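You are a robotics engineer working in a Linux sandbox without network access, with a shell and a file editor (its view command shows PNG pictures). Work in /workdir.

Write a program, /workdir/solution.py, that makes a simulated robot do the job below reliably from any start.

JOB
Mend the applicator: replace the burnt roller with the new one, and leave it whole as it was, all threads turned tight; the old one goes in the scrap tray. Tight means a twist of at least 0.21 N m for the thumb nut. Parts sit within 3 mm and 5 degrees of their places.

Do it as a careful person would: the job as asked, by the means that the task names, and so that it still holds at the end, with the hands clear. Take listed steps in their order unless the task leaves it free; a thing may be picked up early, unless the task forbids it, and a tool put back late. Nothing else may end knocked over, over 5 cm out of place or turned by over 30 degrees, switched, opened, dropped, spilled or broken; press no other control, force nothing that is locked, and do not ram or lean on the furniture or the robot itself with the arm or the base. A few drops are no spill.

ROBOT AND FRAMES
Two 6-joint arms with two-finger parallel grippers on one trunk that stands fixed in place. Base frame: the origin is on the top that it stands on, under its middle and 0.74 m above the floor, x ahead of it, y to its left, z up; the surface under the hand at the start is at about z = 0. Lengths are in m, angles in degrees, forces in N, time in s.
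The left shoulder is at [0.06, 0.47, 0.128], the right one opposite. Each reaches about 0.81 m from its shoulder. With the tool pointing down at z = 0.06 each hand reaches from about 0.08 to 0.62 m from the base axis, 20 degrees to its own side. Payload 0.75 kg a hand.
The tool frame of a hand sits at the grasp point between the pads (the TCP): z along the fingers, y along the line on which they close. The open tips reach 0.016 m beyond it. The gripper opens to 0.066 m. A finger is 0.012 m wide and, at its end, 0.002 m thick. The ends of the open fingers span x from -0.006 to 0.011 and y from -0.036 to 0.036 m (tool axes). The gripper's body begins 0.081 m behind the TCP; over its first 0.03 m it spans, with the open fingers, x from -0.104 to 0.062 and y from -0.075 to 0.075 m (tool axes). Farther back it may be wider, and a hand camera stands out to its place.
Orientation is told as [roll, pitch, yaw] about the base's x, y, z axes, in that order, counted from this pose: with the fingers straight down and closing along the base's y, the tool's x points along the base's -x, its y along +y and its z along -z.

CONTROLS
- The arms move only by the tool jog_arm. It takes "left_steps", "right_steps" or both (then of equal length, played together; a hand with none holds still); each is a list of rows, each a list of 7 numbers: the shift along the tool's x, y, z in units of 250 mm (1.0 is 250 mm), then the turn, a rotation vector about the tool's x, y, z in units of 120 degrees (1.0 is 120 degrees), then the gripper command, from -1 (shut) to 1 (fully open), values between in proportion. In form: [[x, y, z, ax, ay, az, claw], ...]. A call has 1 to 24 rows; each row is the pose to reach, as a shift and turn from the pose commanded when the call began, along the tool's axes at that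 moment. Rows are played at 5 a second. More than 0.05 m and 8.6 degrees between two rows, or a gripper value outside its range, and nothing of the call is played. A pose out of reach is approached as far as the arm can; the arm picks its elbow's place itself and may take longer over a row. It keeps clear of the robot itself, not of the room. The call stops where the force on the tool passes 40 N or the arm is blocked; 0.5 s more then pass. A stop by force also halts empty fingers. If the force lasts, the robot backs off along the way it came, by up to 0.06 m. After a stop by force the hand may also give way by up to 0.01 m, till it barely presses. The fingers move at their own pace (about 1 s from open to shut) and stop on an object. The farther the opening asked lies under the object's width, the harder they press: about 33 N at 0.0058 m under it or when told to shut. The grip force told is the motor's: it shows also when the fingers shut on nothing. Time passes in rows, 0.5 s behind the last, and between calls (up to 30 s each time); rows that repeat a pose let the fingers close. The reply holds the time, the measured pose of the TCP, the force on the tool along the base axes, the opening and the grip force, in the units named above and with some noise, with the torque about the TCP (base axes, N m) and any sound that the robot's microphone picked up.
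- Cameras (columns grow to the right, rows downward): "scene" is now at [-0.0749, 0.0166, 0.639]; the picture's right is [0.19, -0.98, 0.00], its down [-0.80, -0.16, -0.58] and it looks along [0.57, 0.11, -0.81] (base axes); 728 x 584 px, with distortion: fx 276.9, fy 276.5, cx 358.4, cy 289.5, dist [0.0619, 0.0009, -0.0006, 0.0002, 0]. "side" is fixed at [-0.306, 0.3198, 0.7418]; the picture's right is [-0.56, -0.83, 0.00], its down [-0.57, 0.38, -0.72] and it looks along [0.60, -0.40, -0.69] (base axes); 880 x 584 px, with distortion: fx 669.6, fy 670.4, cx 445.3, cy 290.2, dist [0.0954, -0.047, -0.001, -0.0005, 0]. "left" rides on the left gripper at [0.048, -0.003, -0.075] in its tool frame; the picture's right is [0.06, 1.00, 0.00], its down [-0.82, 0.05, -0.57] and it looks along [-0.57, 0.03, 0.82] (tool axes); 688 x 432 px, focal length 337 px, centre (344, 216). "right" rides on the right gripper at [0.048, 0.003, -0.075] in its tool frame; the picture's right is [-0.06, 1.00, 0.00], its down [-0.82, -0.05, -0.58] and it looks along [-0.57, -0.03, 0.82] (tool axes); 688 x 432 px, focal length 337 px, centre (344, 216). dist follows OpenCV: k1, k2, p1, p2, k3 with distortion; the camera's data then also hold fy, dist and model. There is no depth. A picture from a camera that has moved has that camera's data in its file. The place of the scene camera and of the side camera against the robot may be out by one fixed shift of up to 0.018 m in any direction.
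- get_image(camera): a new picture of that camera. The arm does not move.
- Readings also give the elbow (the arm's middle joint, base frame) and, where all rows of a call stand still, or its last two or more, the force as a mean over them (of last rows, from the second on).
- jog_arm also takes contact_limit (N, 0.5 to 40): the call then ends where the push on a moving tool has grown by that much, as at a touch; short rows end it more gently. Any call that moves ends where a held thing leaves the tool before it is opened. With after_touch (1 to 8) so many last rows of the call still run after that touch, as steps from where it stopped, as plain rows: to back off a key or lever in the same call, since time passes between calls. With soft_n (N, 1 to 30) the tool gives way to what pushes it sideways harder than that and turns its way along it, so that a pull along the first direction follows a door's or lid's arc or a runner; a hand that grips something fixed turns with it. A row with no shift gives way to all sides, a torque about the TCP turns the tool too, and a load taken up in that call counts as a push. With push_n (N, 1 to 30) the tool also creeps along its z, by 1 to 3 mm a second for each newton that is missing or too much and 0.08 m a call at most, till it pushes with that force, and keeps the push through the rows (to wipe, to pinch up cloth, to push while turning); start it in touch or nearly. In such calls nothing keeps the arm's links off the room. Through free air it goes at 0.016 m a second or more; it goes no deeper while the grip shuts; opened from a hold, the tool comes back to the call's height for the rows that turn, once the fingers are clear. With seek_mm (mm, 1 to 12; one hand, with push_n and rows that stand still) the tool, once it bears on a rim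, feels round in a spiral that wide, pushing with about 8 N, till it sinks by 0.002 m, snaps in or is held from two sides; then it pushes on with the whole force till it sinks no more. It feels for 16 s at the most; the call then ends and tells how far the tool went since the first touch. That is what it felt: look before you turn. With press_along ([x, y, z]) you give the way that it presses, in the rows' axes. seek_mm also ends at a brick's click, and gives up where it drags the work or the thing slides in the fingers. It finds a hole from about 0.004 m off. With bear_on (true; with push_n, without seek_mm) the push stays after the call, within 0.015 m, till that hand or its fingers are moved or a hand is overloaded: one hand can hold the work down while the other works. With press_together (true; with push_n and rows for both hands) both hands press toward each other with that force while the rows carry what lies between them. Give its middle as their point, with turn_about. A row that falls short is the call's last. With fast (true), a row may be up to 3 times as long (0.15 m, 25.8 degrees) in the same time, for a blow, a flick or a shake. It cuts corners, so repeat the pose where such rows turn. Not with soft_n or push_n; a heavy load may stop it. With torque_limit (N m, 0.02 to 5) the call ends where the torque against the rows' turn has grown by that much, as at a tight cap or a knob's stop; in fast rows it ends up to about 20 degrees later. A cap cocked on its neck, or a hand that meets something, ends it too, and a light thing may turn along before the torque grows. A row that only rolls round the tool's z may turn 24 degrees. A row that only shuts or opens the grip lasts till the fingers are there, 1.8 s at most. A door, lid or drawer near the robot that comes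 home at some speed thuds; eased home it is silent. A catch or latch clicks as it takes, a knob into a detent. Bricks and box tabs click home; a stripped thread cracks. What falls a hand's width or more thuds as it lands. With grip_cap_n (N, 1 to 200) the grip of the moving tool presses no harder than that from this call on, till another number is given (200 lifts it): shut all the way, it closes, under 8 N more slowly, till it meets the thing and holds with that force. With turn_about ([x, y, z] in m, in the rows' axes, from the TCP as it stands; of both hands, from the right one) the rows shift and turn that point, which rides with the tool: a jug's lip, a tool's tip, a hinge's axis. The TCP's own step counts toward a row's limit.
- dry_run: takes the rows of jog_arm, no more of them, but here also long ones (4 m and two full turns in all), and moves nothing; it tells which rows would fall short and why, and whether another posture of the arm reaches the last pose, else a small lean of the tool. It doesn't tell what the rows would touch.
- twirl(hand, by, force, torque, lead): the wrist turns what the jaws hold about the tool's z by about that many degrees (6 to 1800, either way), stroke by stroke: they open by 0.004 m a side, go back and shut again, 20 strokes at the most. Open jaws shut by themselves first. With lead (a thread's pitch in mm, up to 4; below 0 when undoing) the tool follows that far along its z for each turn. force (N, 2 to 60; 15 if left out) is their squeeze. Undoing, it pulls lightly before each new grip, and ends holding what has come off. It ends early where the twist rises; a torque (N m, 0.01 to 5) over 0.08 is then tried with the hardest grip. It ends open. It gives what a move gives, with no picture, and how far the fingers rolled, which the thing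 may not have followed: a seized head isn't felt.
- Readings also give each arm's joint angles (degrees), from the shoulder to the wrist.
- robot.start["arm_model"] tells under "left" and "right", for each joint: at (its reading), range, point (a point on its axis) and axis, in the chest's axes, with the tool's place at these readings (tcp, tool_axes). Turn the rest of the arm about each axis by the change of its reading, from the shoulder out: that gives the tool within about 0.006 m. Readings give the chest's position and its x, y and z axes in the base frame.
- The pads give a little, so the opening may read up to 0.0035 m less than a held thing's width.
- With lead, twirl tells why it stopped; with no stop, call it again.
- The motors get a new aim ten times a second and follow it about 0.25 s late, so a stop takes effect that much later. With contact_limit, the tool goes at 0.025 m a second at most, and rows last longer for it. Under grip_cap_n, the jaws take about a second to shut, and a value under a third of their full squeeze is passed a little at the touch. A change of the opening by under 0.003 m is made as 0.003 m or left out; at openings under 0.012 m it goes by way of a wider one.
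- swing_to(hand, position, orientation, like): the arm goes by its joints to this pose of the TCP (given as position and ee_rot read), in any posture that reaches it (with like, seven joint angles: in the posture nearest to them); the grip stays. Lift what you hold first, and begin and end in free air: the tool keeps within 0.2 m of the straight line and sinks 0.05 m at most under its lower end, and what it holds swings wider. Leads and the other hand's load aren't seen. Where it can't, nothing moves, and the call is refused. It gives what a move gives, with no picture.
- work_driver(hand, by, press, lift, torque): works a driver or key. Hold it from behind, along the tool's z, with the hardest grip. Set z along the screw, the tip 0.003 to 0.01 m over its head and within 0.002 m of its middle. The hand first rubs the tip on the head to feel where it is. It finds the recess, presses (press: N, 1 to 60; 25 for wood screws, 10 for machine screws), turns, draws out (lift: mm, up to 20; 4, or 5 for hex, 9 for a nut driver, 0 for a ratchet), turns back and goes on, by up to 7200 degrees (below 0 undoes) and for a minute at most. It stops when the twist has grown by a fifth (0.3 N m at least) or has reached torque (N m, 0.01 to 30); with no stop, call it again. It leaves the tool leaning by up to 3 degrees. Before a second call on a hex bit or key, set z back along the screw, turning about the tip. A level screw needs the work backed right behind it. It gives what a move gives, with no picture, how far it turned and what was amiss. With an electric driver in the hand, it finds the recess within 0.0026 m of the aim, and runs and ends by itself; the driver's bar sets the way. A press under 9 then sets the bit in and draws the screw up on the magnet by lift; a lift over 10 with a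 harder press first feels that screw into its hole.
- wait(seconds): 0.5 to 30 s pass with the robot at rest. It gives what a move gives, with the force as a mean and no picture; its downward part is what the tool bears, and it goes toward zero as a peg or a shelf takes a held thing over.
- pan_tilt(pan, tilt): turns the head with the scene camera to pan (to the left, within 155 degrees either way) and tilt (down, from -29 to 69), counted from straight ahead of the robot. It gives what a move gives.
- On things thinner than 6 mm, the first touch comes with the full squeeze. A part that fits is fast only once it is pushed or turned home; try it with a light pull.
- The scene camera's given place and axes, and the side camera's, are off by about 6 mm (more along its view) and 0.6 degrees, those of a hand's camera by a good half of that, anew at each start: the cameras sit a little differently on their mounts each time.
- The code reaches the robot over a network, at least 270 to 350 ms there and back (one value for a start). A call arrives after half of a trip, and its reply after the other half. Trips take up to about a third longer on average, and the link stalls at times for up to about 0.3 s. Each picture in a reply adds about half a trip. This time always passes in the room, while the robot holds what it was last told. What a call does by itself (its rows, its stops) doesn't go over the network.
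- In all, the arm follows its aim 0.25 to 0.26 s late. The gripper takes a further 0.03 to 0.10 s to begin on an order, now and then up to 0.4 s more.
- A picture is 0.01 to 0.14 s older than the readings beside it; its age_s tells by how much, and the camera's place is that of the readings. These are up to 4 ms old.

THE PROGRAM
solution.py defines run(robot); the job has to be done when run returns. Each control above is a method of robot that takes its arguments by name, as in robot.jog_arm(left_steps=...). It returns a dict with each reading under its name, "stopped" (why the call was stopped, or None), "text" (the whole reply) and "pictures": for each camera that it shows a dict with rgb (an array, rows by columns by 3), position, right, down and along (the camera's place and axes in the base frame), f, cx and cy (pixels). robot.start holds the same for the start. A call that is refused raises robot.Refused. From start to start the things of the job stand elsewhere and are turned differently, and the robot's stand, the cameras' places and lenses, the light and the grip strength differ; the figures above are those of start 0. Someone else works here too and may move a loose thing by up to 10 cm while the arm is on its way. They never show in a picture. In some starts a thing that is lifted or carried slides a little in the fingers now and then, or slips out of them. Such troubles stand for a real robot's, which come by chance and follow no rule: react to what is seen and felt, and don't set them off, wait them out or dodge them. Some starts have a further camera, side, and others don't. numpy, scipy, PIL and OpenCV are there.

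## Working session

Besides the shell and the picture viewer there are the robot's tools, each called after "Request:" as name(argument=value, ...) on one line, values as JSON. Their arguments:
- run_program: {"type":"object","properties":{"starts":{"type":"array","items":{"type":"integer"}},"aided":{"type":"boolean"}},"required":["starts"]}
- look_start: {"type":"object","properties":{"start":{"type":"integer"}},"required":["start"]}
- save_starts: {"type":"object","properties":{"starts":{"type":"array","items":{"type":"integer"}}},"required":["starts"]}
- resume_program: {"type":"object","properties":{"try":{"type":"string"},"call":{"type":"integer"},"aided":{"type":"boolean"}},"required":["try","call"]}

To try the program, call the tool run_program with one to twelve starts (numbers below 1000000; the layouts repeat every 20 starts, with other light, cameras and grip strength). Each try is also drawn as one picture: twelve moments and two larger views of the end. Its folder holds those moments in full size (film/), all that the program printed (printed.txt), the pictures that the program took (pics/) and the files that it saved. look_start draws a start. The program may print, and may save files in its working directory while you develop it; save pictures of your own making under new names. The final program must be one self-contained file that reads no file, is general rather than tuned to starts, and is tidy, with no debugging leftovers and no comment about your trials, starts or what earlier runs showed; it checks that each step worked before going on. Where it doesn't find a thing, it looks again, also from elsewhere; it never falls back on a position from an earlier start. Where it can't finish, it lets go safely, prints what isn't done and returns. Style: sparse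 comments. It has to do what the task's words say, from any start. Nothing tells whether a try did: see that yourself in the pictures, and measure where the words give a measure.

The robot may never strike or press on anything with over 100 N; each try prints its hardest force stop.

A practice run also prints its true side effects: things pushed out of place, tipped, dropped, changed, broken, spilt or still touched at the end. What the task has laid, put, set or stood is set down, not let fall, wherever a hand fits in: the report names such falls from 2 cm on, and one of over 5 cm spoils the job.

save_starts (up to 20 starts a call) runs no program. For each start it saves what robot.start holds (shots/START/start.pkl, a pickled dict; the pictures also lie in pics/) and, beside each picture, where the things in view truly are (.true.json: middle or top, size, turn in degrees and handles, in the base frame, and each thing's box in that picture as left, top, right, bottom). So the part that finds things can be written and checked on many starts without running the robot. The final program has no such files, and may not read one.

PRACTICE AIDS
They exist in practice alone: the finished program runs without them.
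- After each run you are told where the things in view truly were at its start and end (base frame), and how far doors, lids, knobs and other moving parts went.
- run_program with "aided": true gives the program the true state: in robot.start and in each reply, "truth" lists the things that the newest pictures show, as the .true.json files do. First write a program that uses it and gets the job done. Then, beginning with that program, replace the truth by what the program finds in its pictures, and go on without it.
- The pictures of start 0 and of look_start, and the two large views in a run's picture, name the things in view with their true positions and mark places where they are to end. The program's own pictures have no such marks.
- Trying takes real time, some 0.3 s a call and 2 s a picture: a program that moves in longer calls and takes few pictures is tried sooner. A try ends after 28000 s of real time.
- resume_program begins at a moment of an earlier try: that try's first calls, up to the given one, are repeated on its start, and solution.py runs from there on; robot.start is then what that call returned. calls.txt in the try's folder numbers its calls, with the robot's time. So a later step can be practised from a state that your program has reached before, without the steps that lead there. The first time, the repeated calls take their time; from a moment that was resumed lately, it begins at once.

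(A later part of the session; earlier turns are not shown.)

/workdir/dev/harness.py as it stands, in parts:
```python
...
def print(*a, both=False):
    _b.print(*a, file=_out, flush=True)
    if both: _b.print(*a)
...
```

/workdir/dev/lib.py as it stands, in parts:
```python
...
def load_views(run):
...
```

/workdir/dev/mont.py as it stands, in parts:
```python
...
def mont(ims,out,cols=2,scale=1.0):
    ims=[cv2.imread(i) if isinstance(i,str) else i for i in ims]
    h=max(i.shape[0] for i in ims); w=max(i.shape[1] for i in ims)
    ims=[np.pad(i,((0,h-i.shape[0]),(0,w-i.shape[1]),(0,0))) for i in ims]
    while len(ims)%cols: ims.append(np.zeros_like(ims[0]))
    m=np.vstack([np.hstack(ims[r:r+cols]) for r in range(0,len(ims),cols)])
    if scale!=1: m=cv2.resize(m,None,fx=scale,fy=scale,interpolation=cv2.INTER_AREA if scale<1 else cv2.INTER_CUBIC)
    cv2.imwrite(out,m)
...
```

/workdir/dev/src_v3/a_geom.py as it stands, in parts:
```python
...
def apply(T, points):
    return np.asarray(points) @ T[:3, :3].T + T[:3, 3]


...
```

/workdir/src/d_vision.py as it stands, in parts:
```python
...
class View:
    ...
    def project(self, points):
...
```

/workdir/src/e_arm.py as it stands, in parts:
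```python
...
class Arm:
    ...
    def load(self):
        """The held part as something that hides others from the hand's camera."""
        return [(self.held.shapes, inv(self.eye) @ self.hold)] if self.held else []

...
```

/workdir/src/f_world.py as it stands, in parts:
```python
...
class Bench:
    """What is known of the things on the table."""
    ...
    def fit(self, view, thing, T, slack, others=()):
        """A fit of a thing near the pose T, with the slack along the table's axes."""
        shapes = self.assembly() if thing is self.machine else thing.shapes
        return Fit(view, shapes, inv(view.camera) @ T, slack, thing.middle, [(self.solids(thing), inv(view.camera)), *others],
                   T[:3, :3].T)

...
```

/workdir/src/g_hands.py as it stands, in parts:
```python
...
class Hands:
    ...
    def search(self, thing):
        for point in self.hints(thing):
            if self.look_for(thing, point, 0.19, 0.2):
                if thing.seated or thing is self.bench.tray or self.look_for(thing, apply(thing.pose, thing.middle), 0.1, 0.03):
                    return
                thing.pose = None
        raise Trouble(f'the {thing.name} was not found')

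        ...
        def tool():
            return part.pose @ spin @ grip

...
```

```bash
cd /workdir; cat src/h_job.py; cat dev/harness.py; cat dev/sum.sh; cat dev/lib.py
```

```text
# ---------------------------------------------------------------- the job

STROKE = 220.
FEED = 0.00125 * STROKE / 360  # the nut's travel in one stroke
TIGHT, TIGHT_ENOUGH = 0.33, 0.26  # twist beyond the wrist's own friction; the second is for fingers that slip sooner
TRIES = [(0, 0), (0, 0), (1.2, 0), (-1.2, 0), (0, 1.2), (0, -1.2)]  # mm beside where the pins are seen


class Job(Hands):
    def __init__(self, robot):
        super().__init__(robot)
        self.loose = self.tight = self.inspected = False

    # ------------------------------------------------------------ the thread

    def on_nut(self, arm, wrist, height=0.):
        """The tool over the seated nut, with the last joint at this angle."""
        T = raised(self.bench.machine.pose @ self.bench.nut.rest, height)
        return standing(*T[:3, 3], arm.bearing(T[:3, 3]) + arm.side * wrist) @ self.bench.nut.grasps[0]

    def see_nut(self, arm, wrist):
        self.calibrate(arm)
        arm.grip(self.bench.nut.opening)
        self.travel(arm, self.on_nut(arm, wrist, 0.04))
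        view = arm.look()
        self.sight(arm, view)
        if not self.on_pins(view, self.bench.nut):
            raise Trouble('the thumb nut is not on its stud')

    def reach_nut(self, arm, wrist):
        goal = self.on_nut(arm, wrist)
        if (np.abs(gap(arm.tool, goal)[:3]) > (1.5, 1.5, 2.5)).any():
            arm.move(raised(goal, 0.012), pace=10)
            arm.move(goal, pace=4)

    def grip_nut(self, arm, force):
        arm.grip(0, force)
        if abs(arm.width - self.bench.nut.width) > 0.004:
            raise Trouble('the fingers missed the thumb nut')

    def strokes(self, arm, way, count, **options):
        """Turn the nut down (way 1) or up (way -1), till it meets its stop."""
        nut, wrist = self.bench.nut, way * arm.side * STROKE / 2
        for stroke in range(count):
            if stroke:
                arm.roll(-way * STROKE)
            self.reach_nut(arm, wrist)
            self.grip_nut(arm, 200 if way < 0 and nut.rise < 0.002 else 15)
            stopped = arm.roll(way * STROKE, **options)
            arm.grip(nut.opening - 0.006)
            nut.rise = float(np.clip(nut.rise - way * FEED, 0, THREAD))
            if stopped:
                break
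        arm.rise(0.03)

    def unscrew(self):
        arm, nut = self.nearest_arm(), self.bench.nut
        wrist = -arm.side * STROKE / 2
        self.see_nut(arm, wrist)
        self.strokes(arm, -1, int((THREAD - nut.rise) / FEED) + 2)
        self.see_nut(arm, wrist)
        if nut.rise < THREAD - 0.0015:
            raise Trouble('the thumb nut is not loose')
        self.loose, nut.rise = True, THREAD

    def screw(self):
        arm, nut = self.nearest_arm(), self.bench.nut
        wrist = arm.side * STROKE / 2
        self.see_nut(arm, wrist)
        self.strokes(arm, 1, int(nut.rise / FEED) + 3, torque_limit=0.1)
        self.see_nut(arm, wrist / 2)
        if nut.rise > 0.0012:
            raise Trouble('the thumb nut is not down')
        self.reach_nut(arm, wrist / 2)
        arm.roll(4)
        friction, most = np.clip(arm.twist, 0, 0.2), 0.
        self.grip_nut(arm, 200)
        for _ in range(50):
            arm.roll(1.5)
            most = max(most, arm.twist - friction)
            if most > TIGHT:
                break
        arm.grip(nut.opening)
        arm.rise(0.04)
        if most < TIGHT_ENOUGH:
            raise Trouble('the thumb nut is not tight')
        self.tight = True

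    # ------------------------------------------------------------ the parts

    def park(self, part, near=None):
        """Stand a part on the table."""
        if near is None:
            near = 0.7 * self.bench.machine.pose[:3, 3] + 0.3 * self.nearest_arm(part.pose[:3, 3]).shoulder
        for places in islice(self.free_spots(part, near, lean_of(part.pose)), 12):
            if plan := self.plan(part, places, 0.065):
                arm, grip, start, end = plan
                self.take(arm, part, grip, start)
                return self.set_down(arm, end)
        raise Trouble(f'no hand can move the {part.name}')

    def put_away(self, arm):
        """Stand the held part on the table, however it sits in the fingers."""
        with suppress(Trouble):
            self.see_hold(arm, arm.look())
        near = 0.7 * self.bench.machine.pose[:3, 3] + 0.3 * arm.shoulder
        for places in self.free_spots(arm.held, near, tilt_of(arm.hold)):
            effort, end = self.easiest(arm, arm.held, inv(arm.hold), [raised(T, 0.012) for T in places], 0.055)
            if np.isfinite(effort):
                return self.set_down(arm, raised(end, -0.012), by_feel=True)
        raise Trouble(f'there is no place for the {arm.held.name}')

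    def fetch(self, part, place, lift):
        """Take a part so that it can go to a place. Where no hand reaches both, it is only brought nearer."""
        plan = self.plan(part, [place], lift, 25)
        if plan is None:
            self.park(part, (place[:3, 3] + part.pose[:3, 3]) / 2)
            raise Trouble(f'the {part.name} has to be taken anew')
        arm, grip, start, end = plan
        self.take(arm, part, grip, start)
        return arm, end

    def scrap(self):
        tray, part = self.bench.tray, self.bench.old
        arm, _ = self.fetch(part, levelled(tray.pose, 0.004), 0.065)
        goal = self.viewpoint(arm, tray.pose[:3, 3], 0.18)
        if goal is not None:
            self.travel(arm, goal)
            view = arm.look()
            self.see_hold(arm, view)
            self.spot(arm, view, tray, 0.025)
        effort, end = self.easiest(arm, part, inv(arm.hold), [levelled(tray.pose, 0.004)], 0.065)
        if not np.isfinite(effort):
            raise Trouble(f'the {arm.name} hand does not reach the scrap tray')
        self.set_down(arm, end, tray.tint)

    def mount(self, part):
        bench = self.bench
        rest = raised(part.seat, THREAD if part is bench.nut else 0.)
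        entry = part.entry - (rest - part.seat)[2, 3]
        arm, end = self.fetch(part, bench.machine.pose @ rest, entry + 0.02)
        spin = standing(0, 0, 0, yaw_of(inv(bench.machine.pose) @ end)) if len(part.spins) > 1 else np.eye(4)
        tilt = tilt_of(end @ inv(arm.hold))

        def tool(height, beside=(0, 0)):
            return pose(None, (*np.array(beside) * MM, height)) @ bench.machine.pose @ rest @ spin @ inv(arm.hold)

        for beside in TRIES:
            aside = [tool(entry + 0.02) @ pose(None, (0, side, 0)) for side in (-0.028, 0.028)]
            self.travel(arm, min(aside, key=lambda T: self.effort(arm, T, 0., arm.width, bench.solids(part))))
            view = arm.look()
            self.see_hold(arm, view)
            self.sight(arm, view)
            if tilt_of(tool(0)) > tilt + 12:
                raise Trouble(f'the {part.name} has tipped in the fingers')
            for last in (False, False, False, True):
                arm.move(tool(entry + 0.018, beside), pace=10)
                arm.move(tool(entry + 0.011, beside), pace=5)
                if norm(arm.move(tool(entry + 0.004, beside), pace=4)[:2]) < 0.7 or last:
                    break
            if arm.lower(tool(0, beside), entry + 0.004, 0.003, 9) < 0.003:
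                break
            arm.rise(tool(entry + 0.02)[2, 3] - arm.tool[2, 3], pace=8)
        else:
            raise Trouble(f'the {part.name} does not go on')
        self.let_go(arm)
        view = arm.look()
        self.sight(arm, view)
        if not self.on_pins(view, part):
            raise Trouble(f'the {part.name} is not on its seat')

    def inspect(self):
        """See that the burnt roller is still in the tray."""
        bench = self.bench
        self.clear_hands()
        self.inspected = True
        if not bench.old.looks_like(bench.fit(self.look_around(), bench.old, bench.old.pose, (10, 10, 3, 1, 1, 5)).search(10)):
            bench.old.lose()
            bench.tray.lose()

    # ------------------------------------------------------------ order of work

    def next_step(self):
        bench = self.bench
        if self.calibration is None:
            return self.survey,
        for arm in self.arms:
            if arm.held:
                return self.put_away, arm
        for thing in (bench.tray, *bench.parts):
            if thing.pose is None:
                return self.search, thing
        for part in bench.parts:
            if not (part.seated or part.stands or part is bench.old and bench.scrapped):
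                return self.park, part
        if bench.old.seated and bench.nut.seated:
            return (self.park, bench.nut) if self.loose else (self.unscrew,)
        if bench.old.seated and bench.bridge.seated:
            return self.park, bench.bridge
        if not bench.scrapped:
            return self.scrap,
        for part in (bench.new, bench.bridge, bench.nut):
            if not part.seated or part is not bench.nut and part.rise > 0.0025 and not bench.nut.seated:
                return self.mount, part
        if not self.tight:
            return self.screw,
        return None if self.inspected else (self.inspect,)

    def recover(self):
        """Open empty fingers and get them clear."""
        self.loose = False
        for arm in self.arms:
            if arm.tool[2, 3] < 0.2:
                with suppress(Trouble):
                    if not arm.held and arm.claw < 0:
                        arm.grip(max(arm.width + 0.012, 0.045))
                    arm.rise(0.05)

    def leave(self):
        """Leave whatever is still held on the surface below it, and take the hands away."""
        for arm in self.arms:
            with suppress(Trouble):
                if arm.held:
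                    height = apply(arm.tool @ arm.hold, arm.held.points)[:, 2].min()
                    arm.lower(raised(arm.tool, -height), height, 0.004, 5)
                    self.let_go(arm)
        for arm in self.arms:
            with suppress(Trouble):
                self.withdraw(arm)

    def undone(self):
        bench = self.bench
        checks = {'the burnt roller is not in the scrap tray': bench.scrapped,
                  'the new roller is not on its shaft': bench.new.seated,
                  'the bridge is not on its pins': bench.bridge.seated,
                  'the thumb nut is not tightened': self.tight}
        return [text for text, done in checks.items() if not done]

    def do(self):
        troubles = 0
        for _ in range(60):
            step = self.next_step()
            if step is None or troubles > (14 if step[0] == self.put_away else 12):
                break
            try:
                step[0](*step[1:])
            except Exception as trouble:
                print(f'Setback: {trouble}.')
                troubles += 1
                self.recover()
        self.leave()
        print('Not done: ' + '; '.join(self.undone()) + '.' if self.undone() else 'Done.')


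def run(robot):
    Job(robot).do()


# ================================================================ development harness
import pickle, time as _time, traceback as _tb
np.set_printoptions(suppress=True, linewidth=200, precision=3)
NOTES = []; LOG = []; MOVES = []; VIEWS = []; STATE = {'n': 0, 'pic': 0, 'robot': None, 'job': None}
import builtins as _b
_out = open('detail.txt', 'w')
def print(*a, both=False):
    _b.print(*a, file=_out, flush=True)
    if both: _b.print(*a)
class Spy:
    def __init__(s, robot):
        s.r = robot; s.start = robot.start; s.Refused = robot.Refused; s.truth = robot.start.get('truth'); s.last = robot.start
    def __getattr__(s, name):
        def call(**kw):
            r = getattr(s.r, name)(**kw); STATE['n'] += 1
            if name == 'get_image': STATE['pic'] += 1; s.truth = r.get('truth')
            else: s.last = r
            LOG.append((name, kw, {k: (v if k != 'pictures' else {c: {a: b for a, b in p.items() if a != 'rgb'} for c, p in v.items()}) for k, v in r.items()}))
            extra = [l for l in r['text'].split('\n') if 'sound' in l.lower() or 'heard' in l.lower()]
            if r.get('stopped') or extra:
                print('   #%d %s %s -> %s | %s' % (STATE['n'], name, {k: v for k, v in kw.items() if 'steps' not in k}, r.get('stopped'), extra))
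            return r
        return call
NAMES = {'bridge': 'bearing bridge', 'leaflet': 'applicator leaflet'}
def truth(name):
    for t in STATE['robot'].truth or []:
        if t['name'] == NAMES.get(name, name) and 'centre' in t: return '%s z %s yaw %s tilt %s' % (t['centre'][:2], t['foot_top_z'], t['yaw'], t['tilt'])
    return ''
def overlay(view, items, k=1.5, gamma=0.8):
    i = np.clip((view.rgb[..., ::-1] / 255.) ** gamma * 260, 0, 255).astype(np.uint8)
    i = cv2.resize(i, None, fx=k, fy=k, interpolation=cv2.INTER_CUBIC)
    for uv, col in items:
        for j, (u, v) in enumerate(uv):
            c = col if isinstance(col, tuple) else (0, int(255 * col[j]), int(255 * (1 - col[j])))
            cv2.circle(i, (int(((u + .5) * k - .5) * 16), int(((v + .5) * k - .5) * 16)), 18, c, -1, cv2.LINE_AA, 4)
    return i
def show(tag, fit):
    view = fit.view; view.fits = getattr(view, 'fits', []) + [fit]
    cv2.imwrite('v%03d.jpg' % getattr(view, 'n', STATE['n']), overlay(view, [(view.project(apply(f.T, f.points)), f.hits) for f in view.fits if f.count]))
def P(T, raw=False): return '[%.1f %.1f %.1f | yaw %.1f lean %.1f]' % (*(T[:3, 3] / MM), yaw_of(T), lean_of(T) if raw else min(lean_of(T), 180 - lean_of(T))) if T is not None else 'None'
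def spy(cls, name, after=None, before=None):
    if not hasattr(cls, name): return
    f = getattr(cls, name)
    def g(self, *a, **k):
        if before: before(self, *a, **k)
        try: r = f(self, *a, **k)
        except Exception as e:
            if not getattr(e, 'told', 0): e.told = 1; NOTES.append('!! #%d %s in %s: %s' % (STATE['n'], type(e).__name__, name, e)); print(NOTES[-1]); isinstance(e, Trouble) or print(_tb.format_exc())
            raise
        if after: after(self, r, *a, **k)
        return r
    setattr(cls, name, g)
def _moved(arm, r, path, free=True, **k):
    MOVES.append((STATE['n'], arm.name, path[0], path[-1], arm.q, arm.aim, arm.way, arm.drift, free, arm.held and arm.held.name))
    print('   #%d %s to %s miss %s F %s w %.1f' % (STATE['n'], arm.name, P(arm.tool_at(path[-1])), np.round(gap(arm.tool_at(path[-1]), arm.tool), 1), STATE['robot'].last[arm.name + '_force'], arm.width / MM))
spy(Arm, 'follow', _moved)
spy(Arm, 'grip', lambda arm, r, width, *a: width or print('   #%d %s grip w %.1f F %.1f at %s' % (STATE['n'], arm.name, arm.width / MM, arm.squeeze, P(arm.tool))))
def _looked(arm, v):
    v.n = STATE['n']
    VIEWS.append(dict(n=STATE['n'], arm=arm.name, q=arm.q, camera=v.camera, tool=arm.tool, mount=arm.mount, width=arm.width, errors=arm.errors.copy(), held=arm.held and arm.held.name, hold=arm.hold,
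                      poses={t.name: t.pose for t in STATE['job'].bench.things()}, seated=[p.name for p in STATE['job'].bench.parts if p.seated]))
spy(Arm, 'look', _looked)
spy(Arm, 'roll', lambda arm, r, a, *b, **k: (abs(a) < 50 or k or 0) and print('   #%d roll %.0f q7 %.1f twist %.2f w %.1f %s' % (STATE['n'], a, arm.q[5], arm.twist, arm.width / MM, P(arm.tool))))
spy(Arm, 'lower', lambda arm, r, *a, **k: print('  #%d lower ends %.1f above' % (STATE['n'], r / MM)))
spy(Hands, 'on_pins', lambda s, r, view, part: _fit('on_pins ' + part.name, r, '%s true %s' % (r and np.round(r.tint(), 2), truth(part.name))))
spy(Bench, 'share', lambda s, r, view, *a, **k: hasattr(view, 'q') and len(a[0]) > 24 and print('  #%d floor' % STATE['n'], r))
def _fit(tag, fit, more=''):
    if fit is None: return print('  #%d %s: none' % (STATE['n'], tag))
    if not fit.count: return print('  #%d %s: empty' % (STATE['n'], tag))
    show(tag, fit); print('  #%d %s q %.2f n %d x %s %s %s' % (STATE['n'], tag, fit.quality, fit.count, np.round(fit.x, 1), '' if tag.startswith('hold') else P(fit.pose, True), more))
spy(Hands, 'sight', lambda s, r, arm, view, *a, **k: _fit('sight ' + arm.name, r, np.round(gap(s.calibration.place(), r.pose), 1)))
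spy(Hands, 'spot', lambda s, r, arm, view, thing, *a, **k: getattr(thing, 'seated', 0) or _fit('spot ' + thing.name, r, '%s true %s' % (np.round(r.tint(), 2), truth(thing.name))))
spy(Hands, 'see_hold', lambda s, r, arm, view, *a, **k: _fit('hold ' + arm.held.name, r, 'in tool %s %s true %s' % (np.round(arm.hold[:3, 3] / MM, 1), np.round(arm.hold[:3, 2], 3), truth(arm.held.name)) + ' is ' + P(arm.tool @ arm.hold)))
spy(Bench, 'find', lambda s, r, view, thing, *a, **k: _fit('find ' + thing.name, r, '%s true %s' % (r and np.round(apply(r.pose, thing.middle) / MM), truth(thing.name))))
spy(Hands, 'plan', lambda s, r, part, *a, **k: print('  plan', part.name, r and (r[0].name, 'tilt %.0f' % tilt_of(r[1]), P(r[-2] @ r[1]), P(r[-1] @ r[1]))))
for _n in STEPS if 'STEPS' in globals() else ('survey', 'search', 'unscrew', 'screw', 'tighten', 'park', 'scrap', 'mount', 'take', 'set_down', 'let_go', 'travel', 'calibrate', 'insert', 'recover', 'inspect', 'put_away', 'fetch', 'look_for', 'leave'):
    spy(Job, _n, before=None if _n in ('travel', 'calibrate') else lambda s, *a, _n=_n, **k: print('== #%d t=%.0f %s %s' % (STATE['n'], STATE['robot'].last['time'], _n, ' '.join(x.name for x in a if hasattr(x, 'name')))))
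spy(Job, '__init__', lambda s, *a: STATE.update(job=s))
import os, re as _re, random as _random
START = int(_re.search(r'start(\d+)', os.getcwd()).group(1)) if 'start' in os.getcwd() else 0
DROPS = {}
if 1000 <= START < 100000:
    _r = _random.Random(START)
    _kinds = [('thumb nut', True), ('bridge', True), ('burnt roller', True), ('new roller', False), ('bridge', False), ('thumb nut', False)]
    _top = {_kinds[0]: 26, _kinds[1]: 46, _kinds[2]: 84}
    for _k in _r.sample(_kinds, 2) if START < 10000 else [_kinds[START // 10000 - 1]]:
        DROPS[_k] = _top.get(_k, 60) + _r.choice([_r.uniform(-20, 0), _r.uniform(0, 40), _r.uniform(40, 160)])
    NOTES.append('drops %s' % {k: round(v) for k, v in DROPS.items()})
_take, _play = Job.take, Arm.play
def take(self, arm, part, *a, **k):
    arm.due = DROPS.pop((part.name, part.seated), None); arm.gone = 0
    return _take(self, arm, part, *a, **k)
def play(self, steps, claws=None, **o):
    if self.held and getattr(self, 'due', None) is not None and claws is None:
        here = self.tool[:3, 3] + self.command[:3, 3] - self.at_ease()[:3, 3]
        for k, step in enumerate(steps):
            p = (self.command @ step)[:3, 3]; self.gone += norm(p - here) / MM; here = p
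            if self.gone > self.due:
                self.due = None; part = self.held; wide = 2 * (part.width + 0.007) / OPEN - 1
                steps = (steps + steps[-1:] * 3)[:k + 3]; self.held = None
                _play(self, steps, [self.claw] * (k + 1) + [wide] * 2); self.held = part
                NOTES.append('DROP #%d %s at %s' % (STATE['n'], part.name, P(self.tool))); print(NOTES[-1])
                _play(self, [np.eye(4)] * 4, [-1.] * 4)
                return None
    return _play(self, steps, claws, **o)
Job.take, Arm.play = take, play
_run = run
def run(robot):
    t0 = _time.process_time(); STATE['robot'] = Spy(robot)
    try: _run(STATE['robot'])
    except Exception as e: print(_tb.format_exc()); NOTES.append('CRASH %r' % e)
    finally:
        pickle.dump(dict(log=LOG, moves=MOVES, views=VIEWS), open('log.pkl', 'wb'))
        print('\n'.join(NOTES), both=True)
        print('calls', STATE['n'], 'pictures', STATE['pic'], 'cpu %.0f' % (_time.process_time() - t0), 'time', STATE['robot'].last['time'], both=True)
#!/bin/bash
# short digest of runs
cd /workdir/runs
for r in $(ls -d $1* | sort -V); do echo -n "$r lower: "; grep "lower ends\|roll [0-9] " $r/detail.txt | awk '/lower/{printf "%s ",$4} /roll/{printf "[%s] ",$7}'; echo -n " floor: "; grep " floor " $r/detail.txt | sed 's/.*floor (\([0-9]*\), np.float64(\(....\).*/\1:\2/' | tr '\n' ' '; echo; done
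import glob,pickle,sys
for _f in sorted(glob.glob('/workdir/src/[a-y]_*.py')): exec(compile(open(_f).read(),_f,'exec'))
np.set_printoptions(suppress=True,linewidth=200)
from dbg import draw,crop
from mont import mont
def rot(rpy): return Rotation.from_euler('xyz', rpy, degrees=True).as_matrix() @ FINGERS_DOWN
import json
def load_views(run):
    D=pickle.load(open(f'/workdir/runs/{run}/log.pkl','rb')); out=[]
    files=[f for f in sorted(glob.glob(f'/workdir/runs/{run}/pics/*.png')) if not f.split('/')[-1].startswith('000')]
    pics=[(i+1,r) for i,(name,kw,r) in enumerate(D['log']) if name=='get_image']
    assert len(files)==len(pics),(len(files),len(pics))
    byn={w['n']:w for w in D['views']}
    for f,(n,r) in zip(files,pics):
        c,p=list(r['pictures'].items())[0]; p=dict(p); p['rgb']=cv2.imread(f)[...,::-1]
        v=View(p); v.n,v.file,v.name,v.truth=n,f,c,r.get('truth')
        if n in byn:
            w=byn[n]; v.__dict__.update({k:w[k] for k in w if k!='n'}); v.blind=finger_mask(v,w['mount'],w['width'])
        out.append(v)
    return out
def true_things(s,cam='scene'):
    t=json.load(open(glob.glob(f'/workdir/shots/{s}/pics/*{cam}*.true.json')[0]))['things']
    return {x['name']:x for x in t if 'centre' in x}
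WHOLE=MACHINE+placed(ROLLER,standing(0,0,.034))+placed(BRIDGE,standing(0,-.035,.087))+placed(NUT,standing(0,-.046,.099))
```

```bash
cd /workdir; ls runs | tail -30; for r in runs/021*; do echo $r; ls $r/pics | grep -c . ; ls $r/pics | grep "scene\|side" | tr '\n' ' '; echo; done; cat dev/dbg.py dev/mont.py dev/sub.py
```

```text
018_start14
018_start6
018_start7
018_start9
019_start1
019_start13
019_start2
019_start6
019_start8
019_start9
020_start24
020_start25
020_start26
020_start27
020_start28
020_start29
020_start31
020_start32
020_start35
020_start37
020_start38
020_start39
021_start1000
021_start1001
021_start1002
021_start1003
021_start1004
021_start1005
021_start1006
021_start1007
runs/021_start1000
74
000_scene.json 000_scene.png 000_side.json 000_side.png 006_scene.json 006_scene.png 
runs/021_start1001
100
000_scene.json 000_scene.png 000_side.json 000_side.png 006_scene.json 006_scene.png 407_scene.json 407_scene.png 
runs/021_start1002
106
000_scene.json 000_scene.png 000_side.json 000_side.png 006_scene.json 006_scene.png 400_scene.json 400_scene.png 
runs/021_start1003
656
000_scene.json 000_scene.png 000_side.json 000_side.png 006_scene.json 006_scene.png 
runs/021_start1004
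74
000_scene.json 000_scene.png 000_side.json 000_side.png 006_scene.json 006_scene.png 247_scene.json 247_scene.png 
runs/021_start1005
64
000_scene.json 000_scene.png 000_side.json 000_side.png 006_scene.json 006_scene.png 
runs/021_start1006
88
000_scene.json 000_scene.png 000_side.json 000_side.png 006_scene.json 006_scene.png 111_scene.json 111_scene.png 112_side.json 112_side.png 130_scene.json 130_scene.png 133_scene.json 133_scene.png 214_scene.json 214_scene.png 215_side.json 215_side.png 
runs/021_start1007
106
000_scene.json 000_scene.png 000_side.json 000_side.png 006_scene.json 006_scene.png 422_scene.json 422_scene.png 
import cv2,numpy as np
def draw(view,items,k=2,crop=None,gamma=0.7):
    i=np.clip((view.rgb[...,::-1]/255.)**gamma*270,0,255).astype(np.uint8)
    i=cv2.resize(i,None,fx=k,fy=k,interpolation=cv2.INTER_CUBIC)
    for uv,col in items:
        for j,(u,v) in enumerate(uv):
            c=col if isinstance(col,tuple) else (0,int(255*col[j]),int(255*(1-col[j])))
            cv2.circle(i,(int(((u+.5)*k-.5)*16),int(((v+.5)*k-.5)*16)),14,c,-1,cv2.LINE_AA,4)
    if crop: i=i[int(crop[1]*k):int(crop[3]*k),int(crop[0]*k):int(crop[2]*k)]
    return i
def crop(f,x0,y0,x1,y1,k,gamma=0.7,step=20):
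    i=(cv2.imread(f) if isinstance(f,str) else f[...,::-1])[y0:y1,x0:x1]; i=np.clip((i/255.)**gamma*290,0,255).astype(np.uint8)
    i=cv2.resize(i,None,fx=k,fy=k,interpolation=cv2.INTER_CUBIC)
    for x in range((x0+step-1)//step*step,x1,step): cv2.line(i,(int((x-x0+.5)*k),0),(int((x-x0+.5)*k),8),(0,255,255)); cv2.putText(i,str(x),(int((x-x0)*k)-10,20),0,.35,(0,255,255))
    for y in range((y0+step-1)//step*step,y1,step): cv2.line(i,(0,int((y-y0+.5)*k)),(8,int((y-y0+.5)*k)),(0,255,255)); cv2.putText(i,str(y),(10,int((y-y0)*k)+4),0,.35,(0,255,255))
    return i
import sys,cv2,numpy as np
def mont(ims,out,cols=2,scale=1.0):
    ims=[cv2.imread(i) if isinstance(i,str) else i for i in ims]
    h=max(i.shape[0] for i in ims); w=max(i.shape[1] for i in ims)
    ims=[np.pad(i,((0,h-i.shape[0]),(0,w-i.shape[1]),(0,0))) for i in ims]
    while len(ims)%cols: ims.append(np.zeros_like(ims[0]))
    m=np.vstack([np.hstack(ims[r:r+cols]) for r in range(0,len(ims),cols)])
    if scale!=1: m=cv2.resize(m,None,fx=scale,fy=scale,interpolation=cv2.INTER_AREA if scale<1 else cv2.INTER_CUBIC)
    cv2.imwrite(out,m)
if __name__=='__main__':
    mont(sys.argv[4:],sys.argv[1],int(sys.argv[2]),float(sys.argv[3]))
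def sub(f,a,b):
    f='/workdir/'+(f if '/' in f else 'src/'+{'a':'a_geom','b':'b_shapes','c':'c_models','d':'d_vision','e':'e_arm','f':'f_world','g':'g_hands','h':'h_job'}[f]+'.py')
    s=open(f).read(); assert s.count(a)==1,(f,s.count(a),a); open(f,'w').write(s.replace(a,b))
```

View /workdir/start0/pics/000_scene.png

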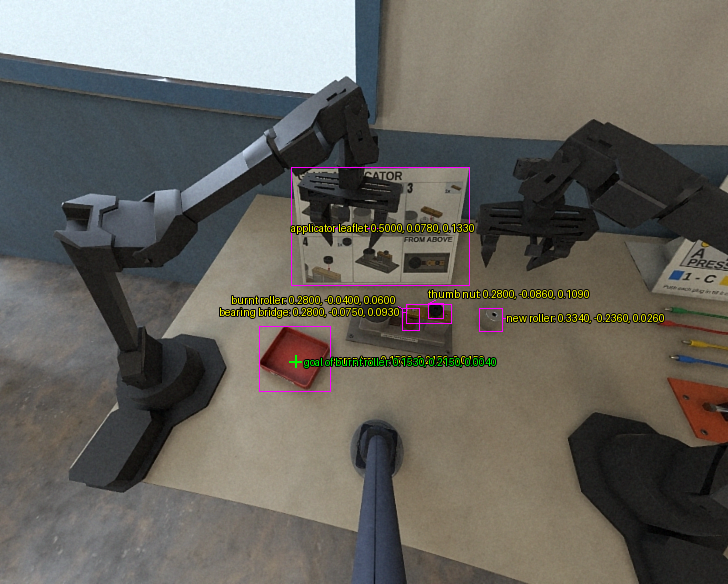

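```bash
cd /workdir/dev; cat > t_diff.py <<'E'
from lib import *
ims=[]
for run,a,b in (('021_start1004','006','247'),('021_start1006','006','111'),('021_start1001','006','407')):
    A,B=[cv2.imread(f'../runs/{run}/pics/{n}_scene.png') for n in (a,b)]
    la,lb=[np.log(cv2.GaussianBlur(x.astype(np.float32),(0,0),1.2)+12) for x in (A,B)]
    d=lb-la; print(np.median(d,axis=(0,1))); d-=np.median(d,axis=(0,1)); d=np.abs(d).max(2)
    print(np.percentile(d,[50,90,95]))
    ims+=[B[150:560,100:680],cv2.cvtColor(np.clip(d*800,0,255).astype(np.uint8),cv2.COLOR_GRAY2BGR)[150:560,100:680]]
mont(ims,'/tmp/m.png',2,1.3)
E
python3 t_diff.py
```

```text
[0.00019693 0.00025129 0.00017691]
[0.00714397 0.05413146 0.23058113]
[0.00010109 0.00013494 0.00012064]
[0.00865126 0.02592659 0.04448544]
[0.00053024 0.00059986 0.00057125]
[0.00911236 0.03650949 0.13139708]
```

View /tmp/m.png

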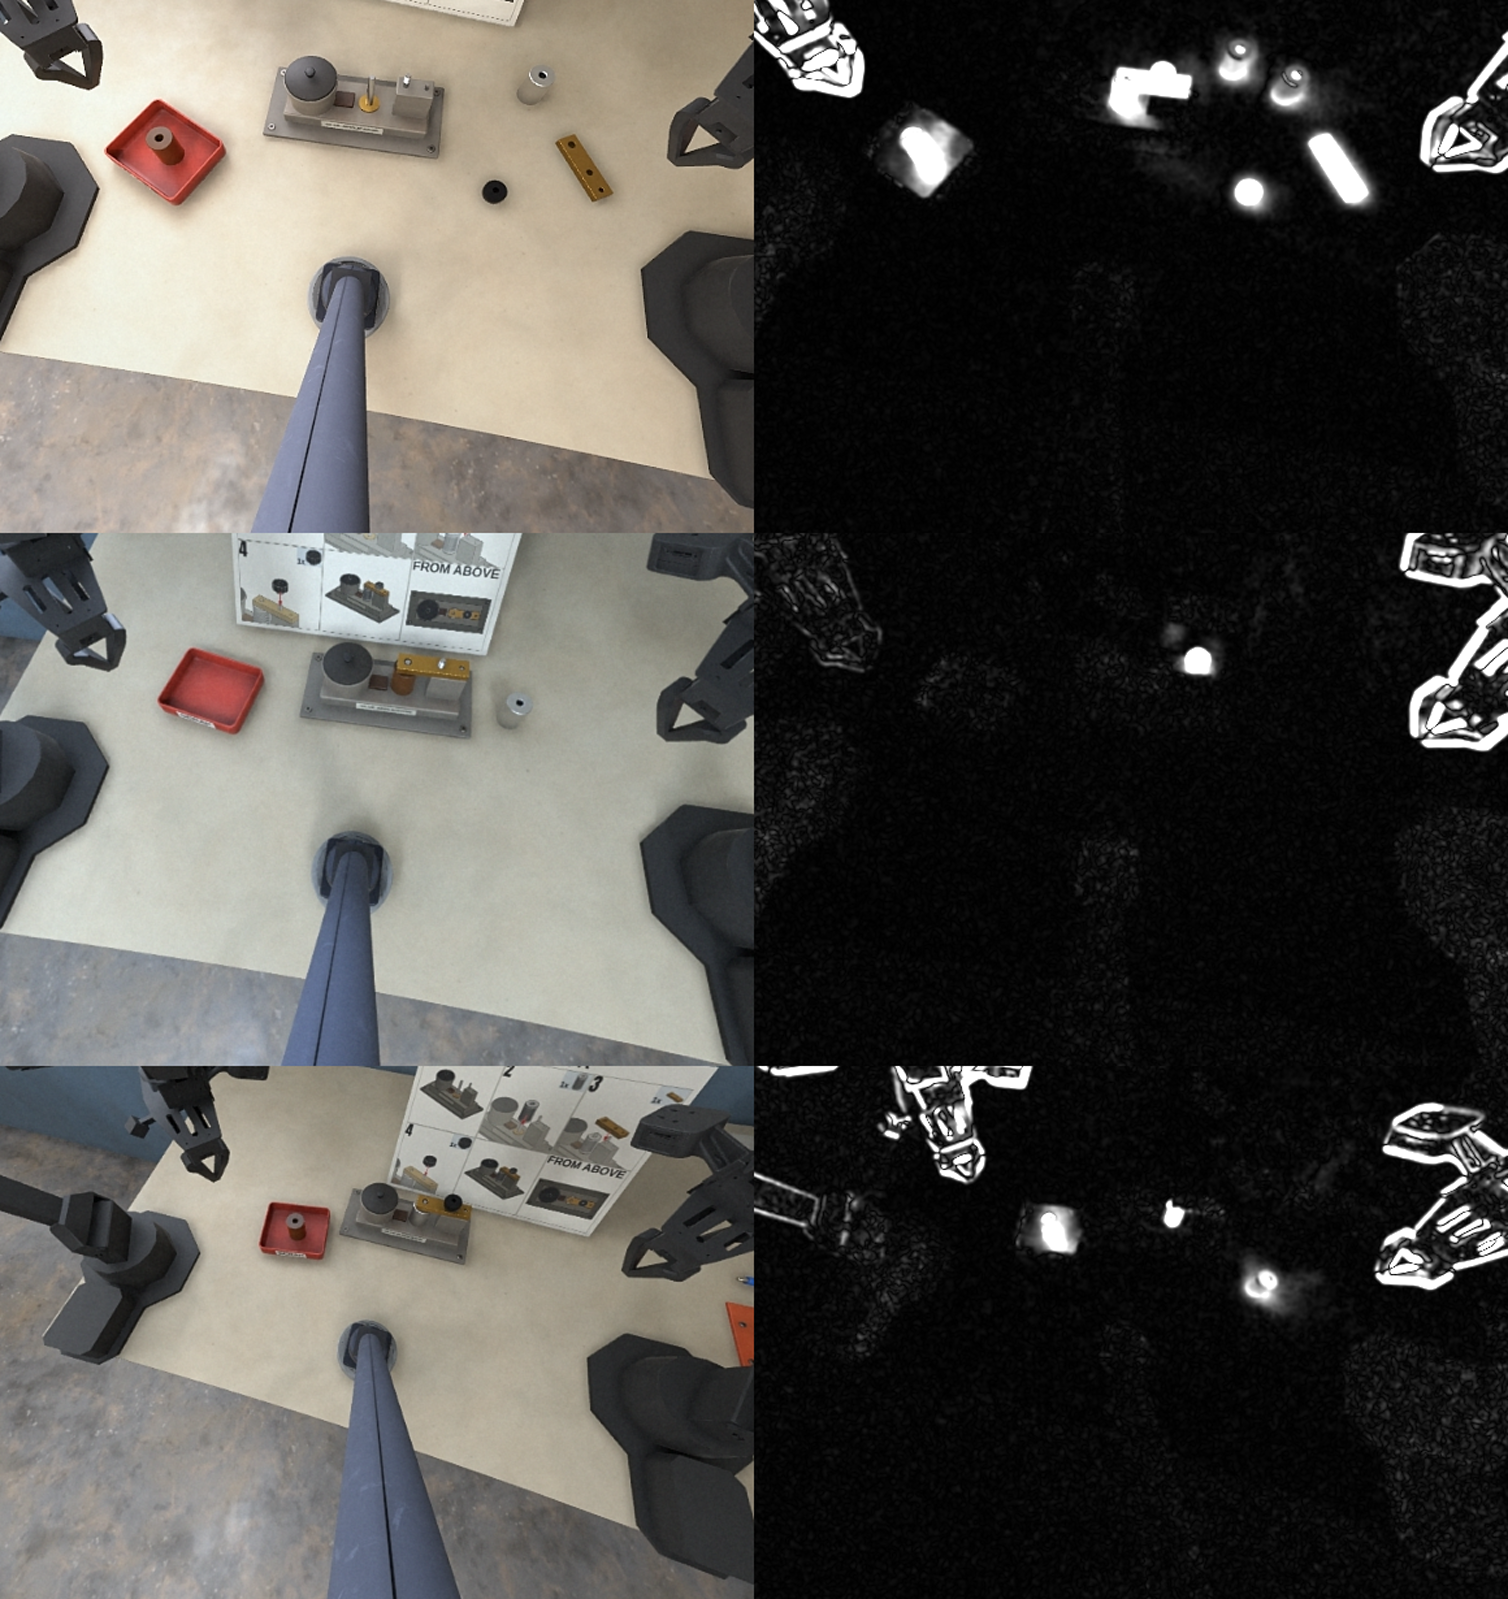

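```bash
cd /workdir/dev; cat t_plan.py; ls; grep -n "head" ../runs/021_start1004/calls.txt | head; python3 - <<'E'
import pickle
for s in range(0,20):
    d=pickle.load(open(f'/workdir/shots/{s}/start.pkl','rb')); p=d['pictures']['scene']
    print(s,d['head pan, tilt'],round(p['f']),p['rgb'].shape,'side' in d['pictures'])
E
```

```text
from lib import *
import time
class R: pass
def P(T): return '[%.0f %.0f %.0f | yaw %.0f tilt %.0f]' % (*(T[:3, 3] / MM), yaw_of(T@pose(FINGERS_DOWN)), tilt_of(T))
def make(s):
    r=R(); r.start=pickle.load(open(f'../shots/{s}/start.pkl','rb')); J=Job(r); B=J.bench; tr=true_things(s)
    B.set_machine(standing(*tr['burnt roller']['centre'][:2]))
    t=tr['applicator leaflet']; B.leaflet.pose=standing(*t['centre'][:2],0,t['yaw'])@standing(0,-.0965)
    t=tr['scrap tray']; B.tray.pose=standing(*t['centre'][:2],0,t['yaw']); B.new.pose=standing(*tr['new roller']['centre'][:2])
    v=View(r.start['pictures']['scene']); f=Fit(v,WHOLE,inv(v.camera)@B.machine.pose,(10,10,10,.5,.5,.5)).search(20); v.camera=B.machine.pose@inv(f.T); J.overview=v
    B.bare=lambda view,m,r: not any(x.hides(m[None],view.camera[:3,3])[0] for x in B.solids())
    return J,B
def parkplan(J,part):
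    near = 0.7 * J.bench.machine.pose[:3, 3] + 0.3 * J.nearest_arm(part.pose[:3, 3]).shoulder
    for k,places in enumerate(islice(J.free_spots(part, near, lean_of(part.pose)), 12)):
        if p := J.plan(part, places, 0.065): return p,k
    return None,k
if __name__=='__main__':
  for s in map(int,sys.argv[1:]):
    J,B=make(s); line='%2d '%s; t=time.time()
    for part,kind in ((B.nut,'park'),(B.bridge,'park'),(B.old,'tray'),(B.new,'seat'),(B.bridge,'seat'),(B.nut,'seat')):
        k=0
        if kind=='park': p,k=parkplan(J,part)
        else: p=J.plan(part,[levelled(B.tray.pose,.004) if kind=='tray' else B.machine.pose@part.seat],part.entry+.02 if kind=='seat' else .065,25)
        if p is None: line+=' %s %s NONE'%(part.name,kind); break
        a,g,st,en=p; part.pose=en; part.seated=kind=='seat'
        line+=' | %s t%.0f'%(a.name[0],tilt_of(g))+(' b%d (%.0f %.0f)'%(k,*en[:2,3]*1000) if kind=='park' else '')
    print(line,'%.0fs'%(time.time()-t))
Ts.pkl
ba.py
ba1.py
band.py
base0.py
bias.py
bias2.py
bias3.py
bias4.py
bias5.py
build.sh
cases.pkl
dbg.py
exp1.py
exp2.py
exp3.py
fing.pkl
fing.py
fing2.pkl
fing2.py
fr.py
harness.py
jo.py
kin.py
lib.py
m.png
m0.png
m1.png
mont.py
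mv.py
par.pkl
scan.py
src_v1
src_v2
src_v3
st.py
sub.py
sum.sh
t_diff.py
t_dims.py
t_ik.py
t_insp.py
t_mount.py
t_plan.py
t_scene.py
t_table.py
t_tint.py
t_tint2.py
views.pkl
vis0.py
0 [11.0, 54.3] 277 (584, 728, 3) True
1 [-1.8, 68.8] 296 (584, 728, 3) True
2 [-2.3, 63.5] 261 (584, 728, 3) True
3 [9.8, 55.2] 349 (584, 728, 3) True
4 [14.4, 60.1] 304 (584, 728, 3) True
5 [16.1, 63.8] 271 (584, 728, 3) True
6 [9.8, 49.3] 264 (584, 728, 3) True
7 [21.6, 66.6] 335 (584, 728, 3) True
8 [12.2, 66.5] 361 (584, 728, 3) True
9 [4.3, 59.4] 352 (584, 728, 3) True
10 [12.5, 54.0] 270 (584, 728, 3) True
11 [2.1, 61.0] 261 (584, 728, 3) True
12 [7.2, 61.5] 269 (584, 728, 3) True
13 [9.8, 63.0] 281 (584, 728, 3) True
14 [-2.1, 58.8] 264 (584, 728, 3) True
15 [2.8, 55.4] 340 (584, 728, 3) True
16 [2.5, 60.5] 353 (584, 728, 3) True
17 [18.6, 47.2] 260 (584, 728, 3) True
18 [3.6, 61.6] 317 (584, 728, 3) True
19 [5.6, 52.4] 336 (584, 728, 3) True
```

```bash
cd /workdir; grep -n "DROP\|!!\|find \|== " runs/021_start1004/detail.txt | sed -n 1,200p | cut -c1-260 | awk 'NR>18' | head -60
```

```text
103:== #132 t=296 park bridge
105:== #132 t=296 take right bridge
114:== #141 t=311 set_down right
126:== #150 t=327 let_go right
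129:== #153 t=330 scrap 
130:== #153 t=330 fetch burnt roller
132:== #153 t=330 take left burnt roller
151:== #171 t=370 set_down left
163:== #180 t=384 let_go left
166:== #183 t=388 mount new roller
167:== #183 t=388 fetch new roller
169:== #183 t=388 take right new roller
182:DROP #197 new roller at [356.8 -100.1 172.7 | yaw -127.2 lean 9.4]
183:!! #198 Trouble in follow: the new roller slipped from the fingers
185:== #198 t=417 recover 
187:== #200 t=421 search new roller
188:== #200 t=421 look_for new roller
190:  #203 find new roller q 0.48 n 107 x [ 0.4  0.7  0.1 -0.4  0.1 -3.2] [481.5 -259.2 18.3 | yaw -103.2 lean 90.4] [ 487. -234.   18.] true 
191:== #203 t=424 look_for new roller
193:  #206 find new roller: none
195:  #208 find new roller q 0.72 n 68 x [ 0.1 -0.9  0.1  0.   0.1 -0.6] [-171.8 -136.6 18.1 | yaw 179.5 lean 90.1] [-146. -137.   18.] true 
196:== #208 t=438 look_for new roller
198:  #211 find new roller q 0.76 n 89 x [-1.3 -1.1 -0.4 -0.1 -0.1 -2.7] [76.6 -69.9 17.7 | yaw -42.7 lean 90.1] [ 58. -52.  18.] true 
199:== #211 t=451 look_for new roller
200:!! #212 Trouble in travel: the right hand has no free way
202:== #212 t=454 recover 
204:== #213 t=457 park new roller
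206:== #213 t=457 take right new roller
207:!! #214 Trouble in travel: the right hand has no free way
209:== #214 t=459 recover 
210:== #214 t=459 park new roller
212:== #214 t=459 take right new roller
213:!! #215 Trouble in travel: the right hand has no free way
215:== #215 t=461 recover 
216:== #215 t=461 park new roller
218:== #215 t=461 take right new roller
219:!! #216 Trouble in travel: the right hand has no free way
221:== #216 t=464 recover 
222:== #216 t=464 park new roller
224:== #216 t=464 take right new roller
225:!! #217 Trouble in travel: the right hand has no free way
227:== #217 t=466 recover 
228:== #217 t=466 park new roller
230:== #217 t=466 take right new roller
231:!! #218 Trouble in travel: the right hand has no free way
233:== #218 t=468 recover 
234:== #218 t=468 park new roller
236:== #218 t=468 take right new roller
237:!! #219 Trouble in travel: the right hand has no free way
239:== #219 t=471 recover 
240:== #219 t=471 park new roller
242:== #219 t=471 take right new roller
243:!! #220 Trouble in travel: the right hand has no free way
245:== #220 t=473 recover 
246:== #220 t=473 park new roller
248:== #220 t=473 take right new roller
249:!! #221 Trouble in travel: the right hand has no free way
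251:== #221 t=475 recover 
252:== #221 t=475 park new roller
254:== #221 t=475 take right new roller
```

```bash
cd /workdir; ls runs/021_start1004 | grep -v "^v" ; python3 dev/mont.py /tmp/m.png 2 0.7 runs/021_start1004/v203.jpg runs/021_start1004/v208.jpg runs/021_start1004/v211.jpg $(ls runs/021_start1004/film/* | tail -1); cat runs/021_start1004/printed.txt | tail -20
```

```text
calls.txt
detail.txt
film
film.png
log.pkl
pics
printed.txt
solution.py
drops {('new roller', False): 183, ('thumb nut', True): 19}
DROP #87 thumb nut at [272.6 -33.5 145.3 | yaw -89.3 lean 0.2]
!! #88 Trouble in follow: the thumb nut slipped from the fingers
DROP #197 new roller at [356.8 -100.1 172.7 | yaw -127.2 lean 9.4]
!! #198 Trouble in follow: the new roller slipped from the fingers
!! #212 Trouble in travel: the right hand has no free way
!! #214 Trouble in travel: the right hand has no free way
!! #215 Trouble in travel: the right hand has no free way
!! #216 Trouble in travel: the right hand has no free way
!! #217 Trouble in travel: the right hand has no free way
!! #218 Trouble in travel: the right hand has no free way
!! #219 Trouble in travel: the right hand has no free way
!! #220 Trouble in travel: the right hand has no free way
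!! #221 Trouble in travel: the right hand has no free way
!! #222 Trouble in travel: the right hand has no free way
!! #223 Trouble in travel: the right hand has no free way
calls 224 pictures 33 cpu 40 time 485.0
```

View /tmp/m.png

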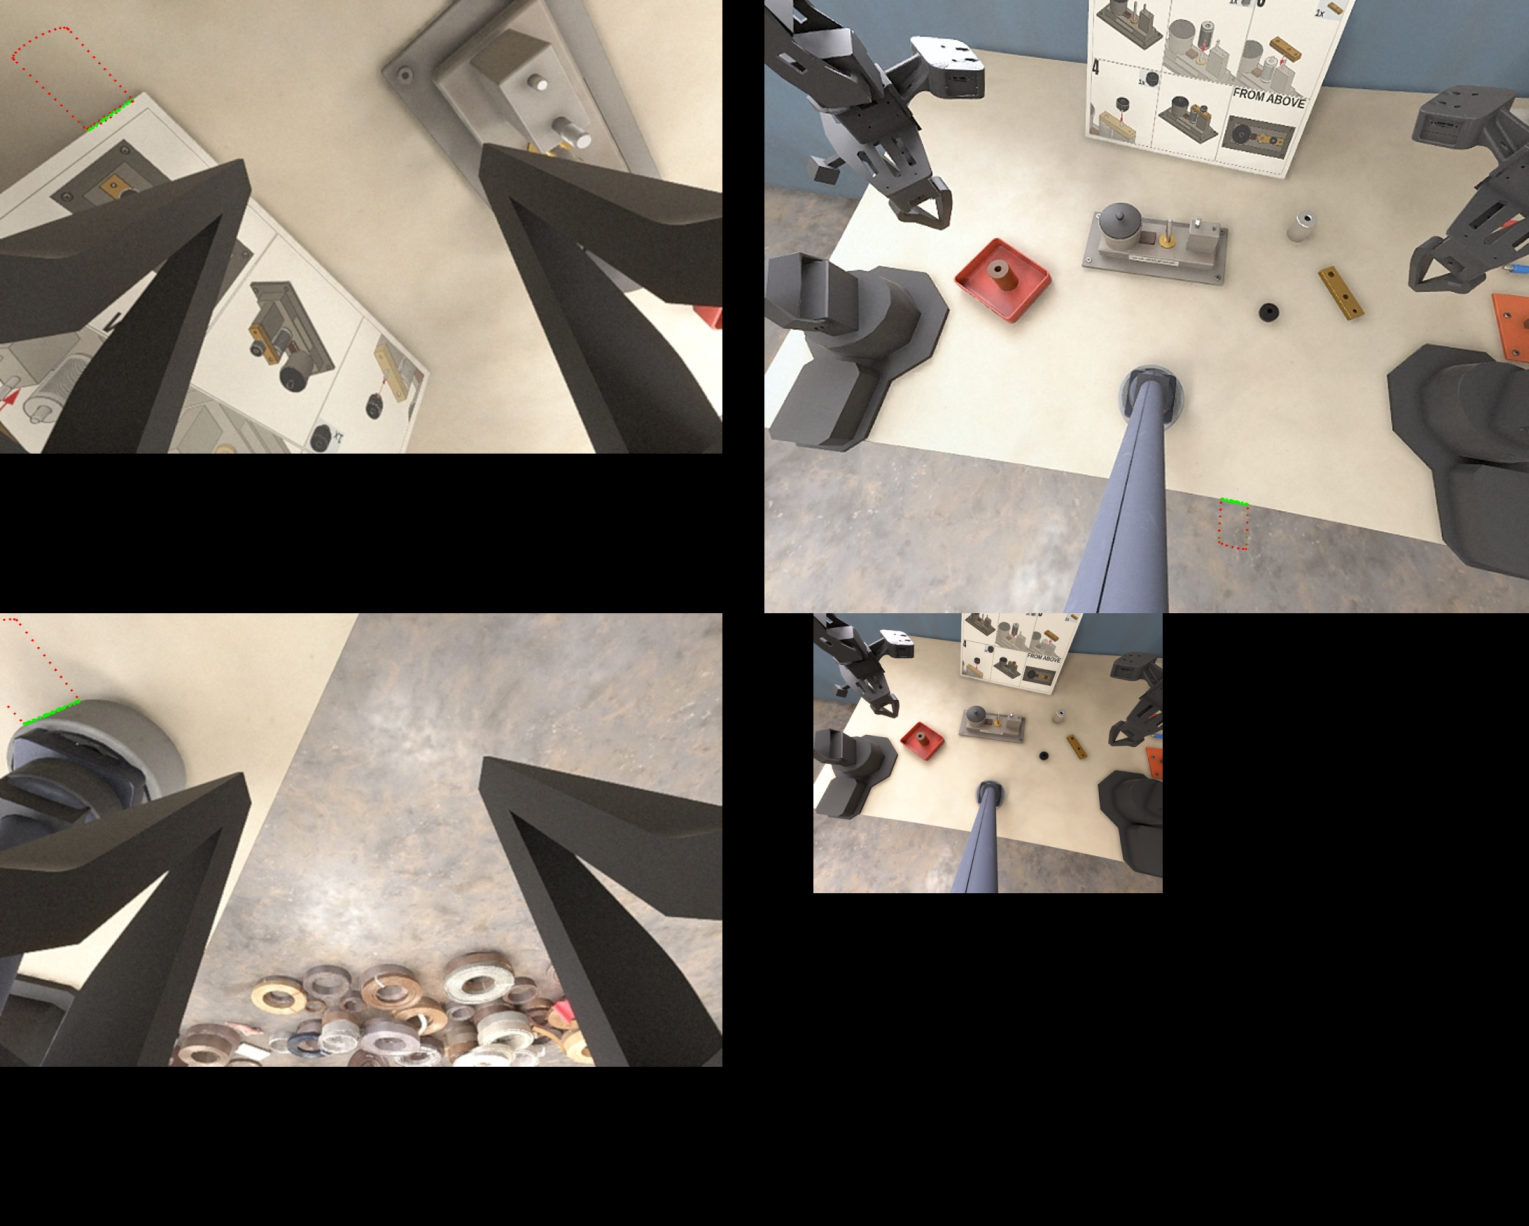

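```bash
cd /workdir/dev; cp -r ../src src_v4; cat > t_w.py <<'E'
from lib import *
from multiprocessing import Pool
def weights(uv):
    d=((uv[:,None]-uv)**2).sum(-1); return 1/np.exp(-d/8).sum(1)
def one(run):
    out=[]; B=Bench(); V=[v for v in load_views(run) if hasattr(v,'poses')]
    for v,nxt in zip(V,V[1:]):
        for t in (B.machine,B.tray,B.leaflet,*B.parts): t.pose=v.poses.get(t.name); t.seated=t.name in v.seated
        for t in (B.tray,*B.parts):
            held=v.held==t.name
            T=v.tool@v.hold if held else t.pose
            if T is None or t.seated and t is not B.nut: continue
            if norm((inv(v.camera)@T)[:3,3])>(0.3 if t is B.tray else 0.2): continue
            f=B.fit(v,t,T,(4,4,3,1,1,3)).search(20)
            if f.count>60 and f.quality>t.clear:
                w=weights(v.project(apply(f.T,f.points))); out.append((t.name+(' held' if held else ''),f.quality,(w*f.hits).sum()/w.sum(),w.sum()/f.count))
    return out
if __name__=='__main__':
    runs=[r.split('/')[-1] for r in glob.glob('../runs/020*') if glob.glob(r+'/log.pkl')]
    R=sum(Pool(4).map(one,runs),[])
    for n in sorted({r[0] for r in R}):
        a=np.array([r[1:] for r in R if r[0]==n]); print(n,len(a),'old',np.percentile(a[:,0],[0,10,50]).round(2),'new',np.percentile(a[:,1],[0,10,50]).round(2),'diff',np.percentile(a[:,1]-a[:,0],[0,50,100]).round(2),'w',a[:,2].mean().round(2))
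E
nproc; time OMP_NUM_THREADS=1 python3 t_w.py
```

```text
2
Still running in the background as job /tmp/bash_jobs.1000/a8ca68eafd0f (pid 1070).
```

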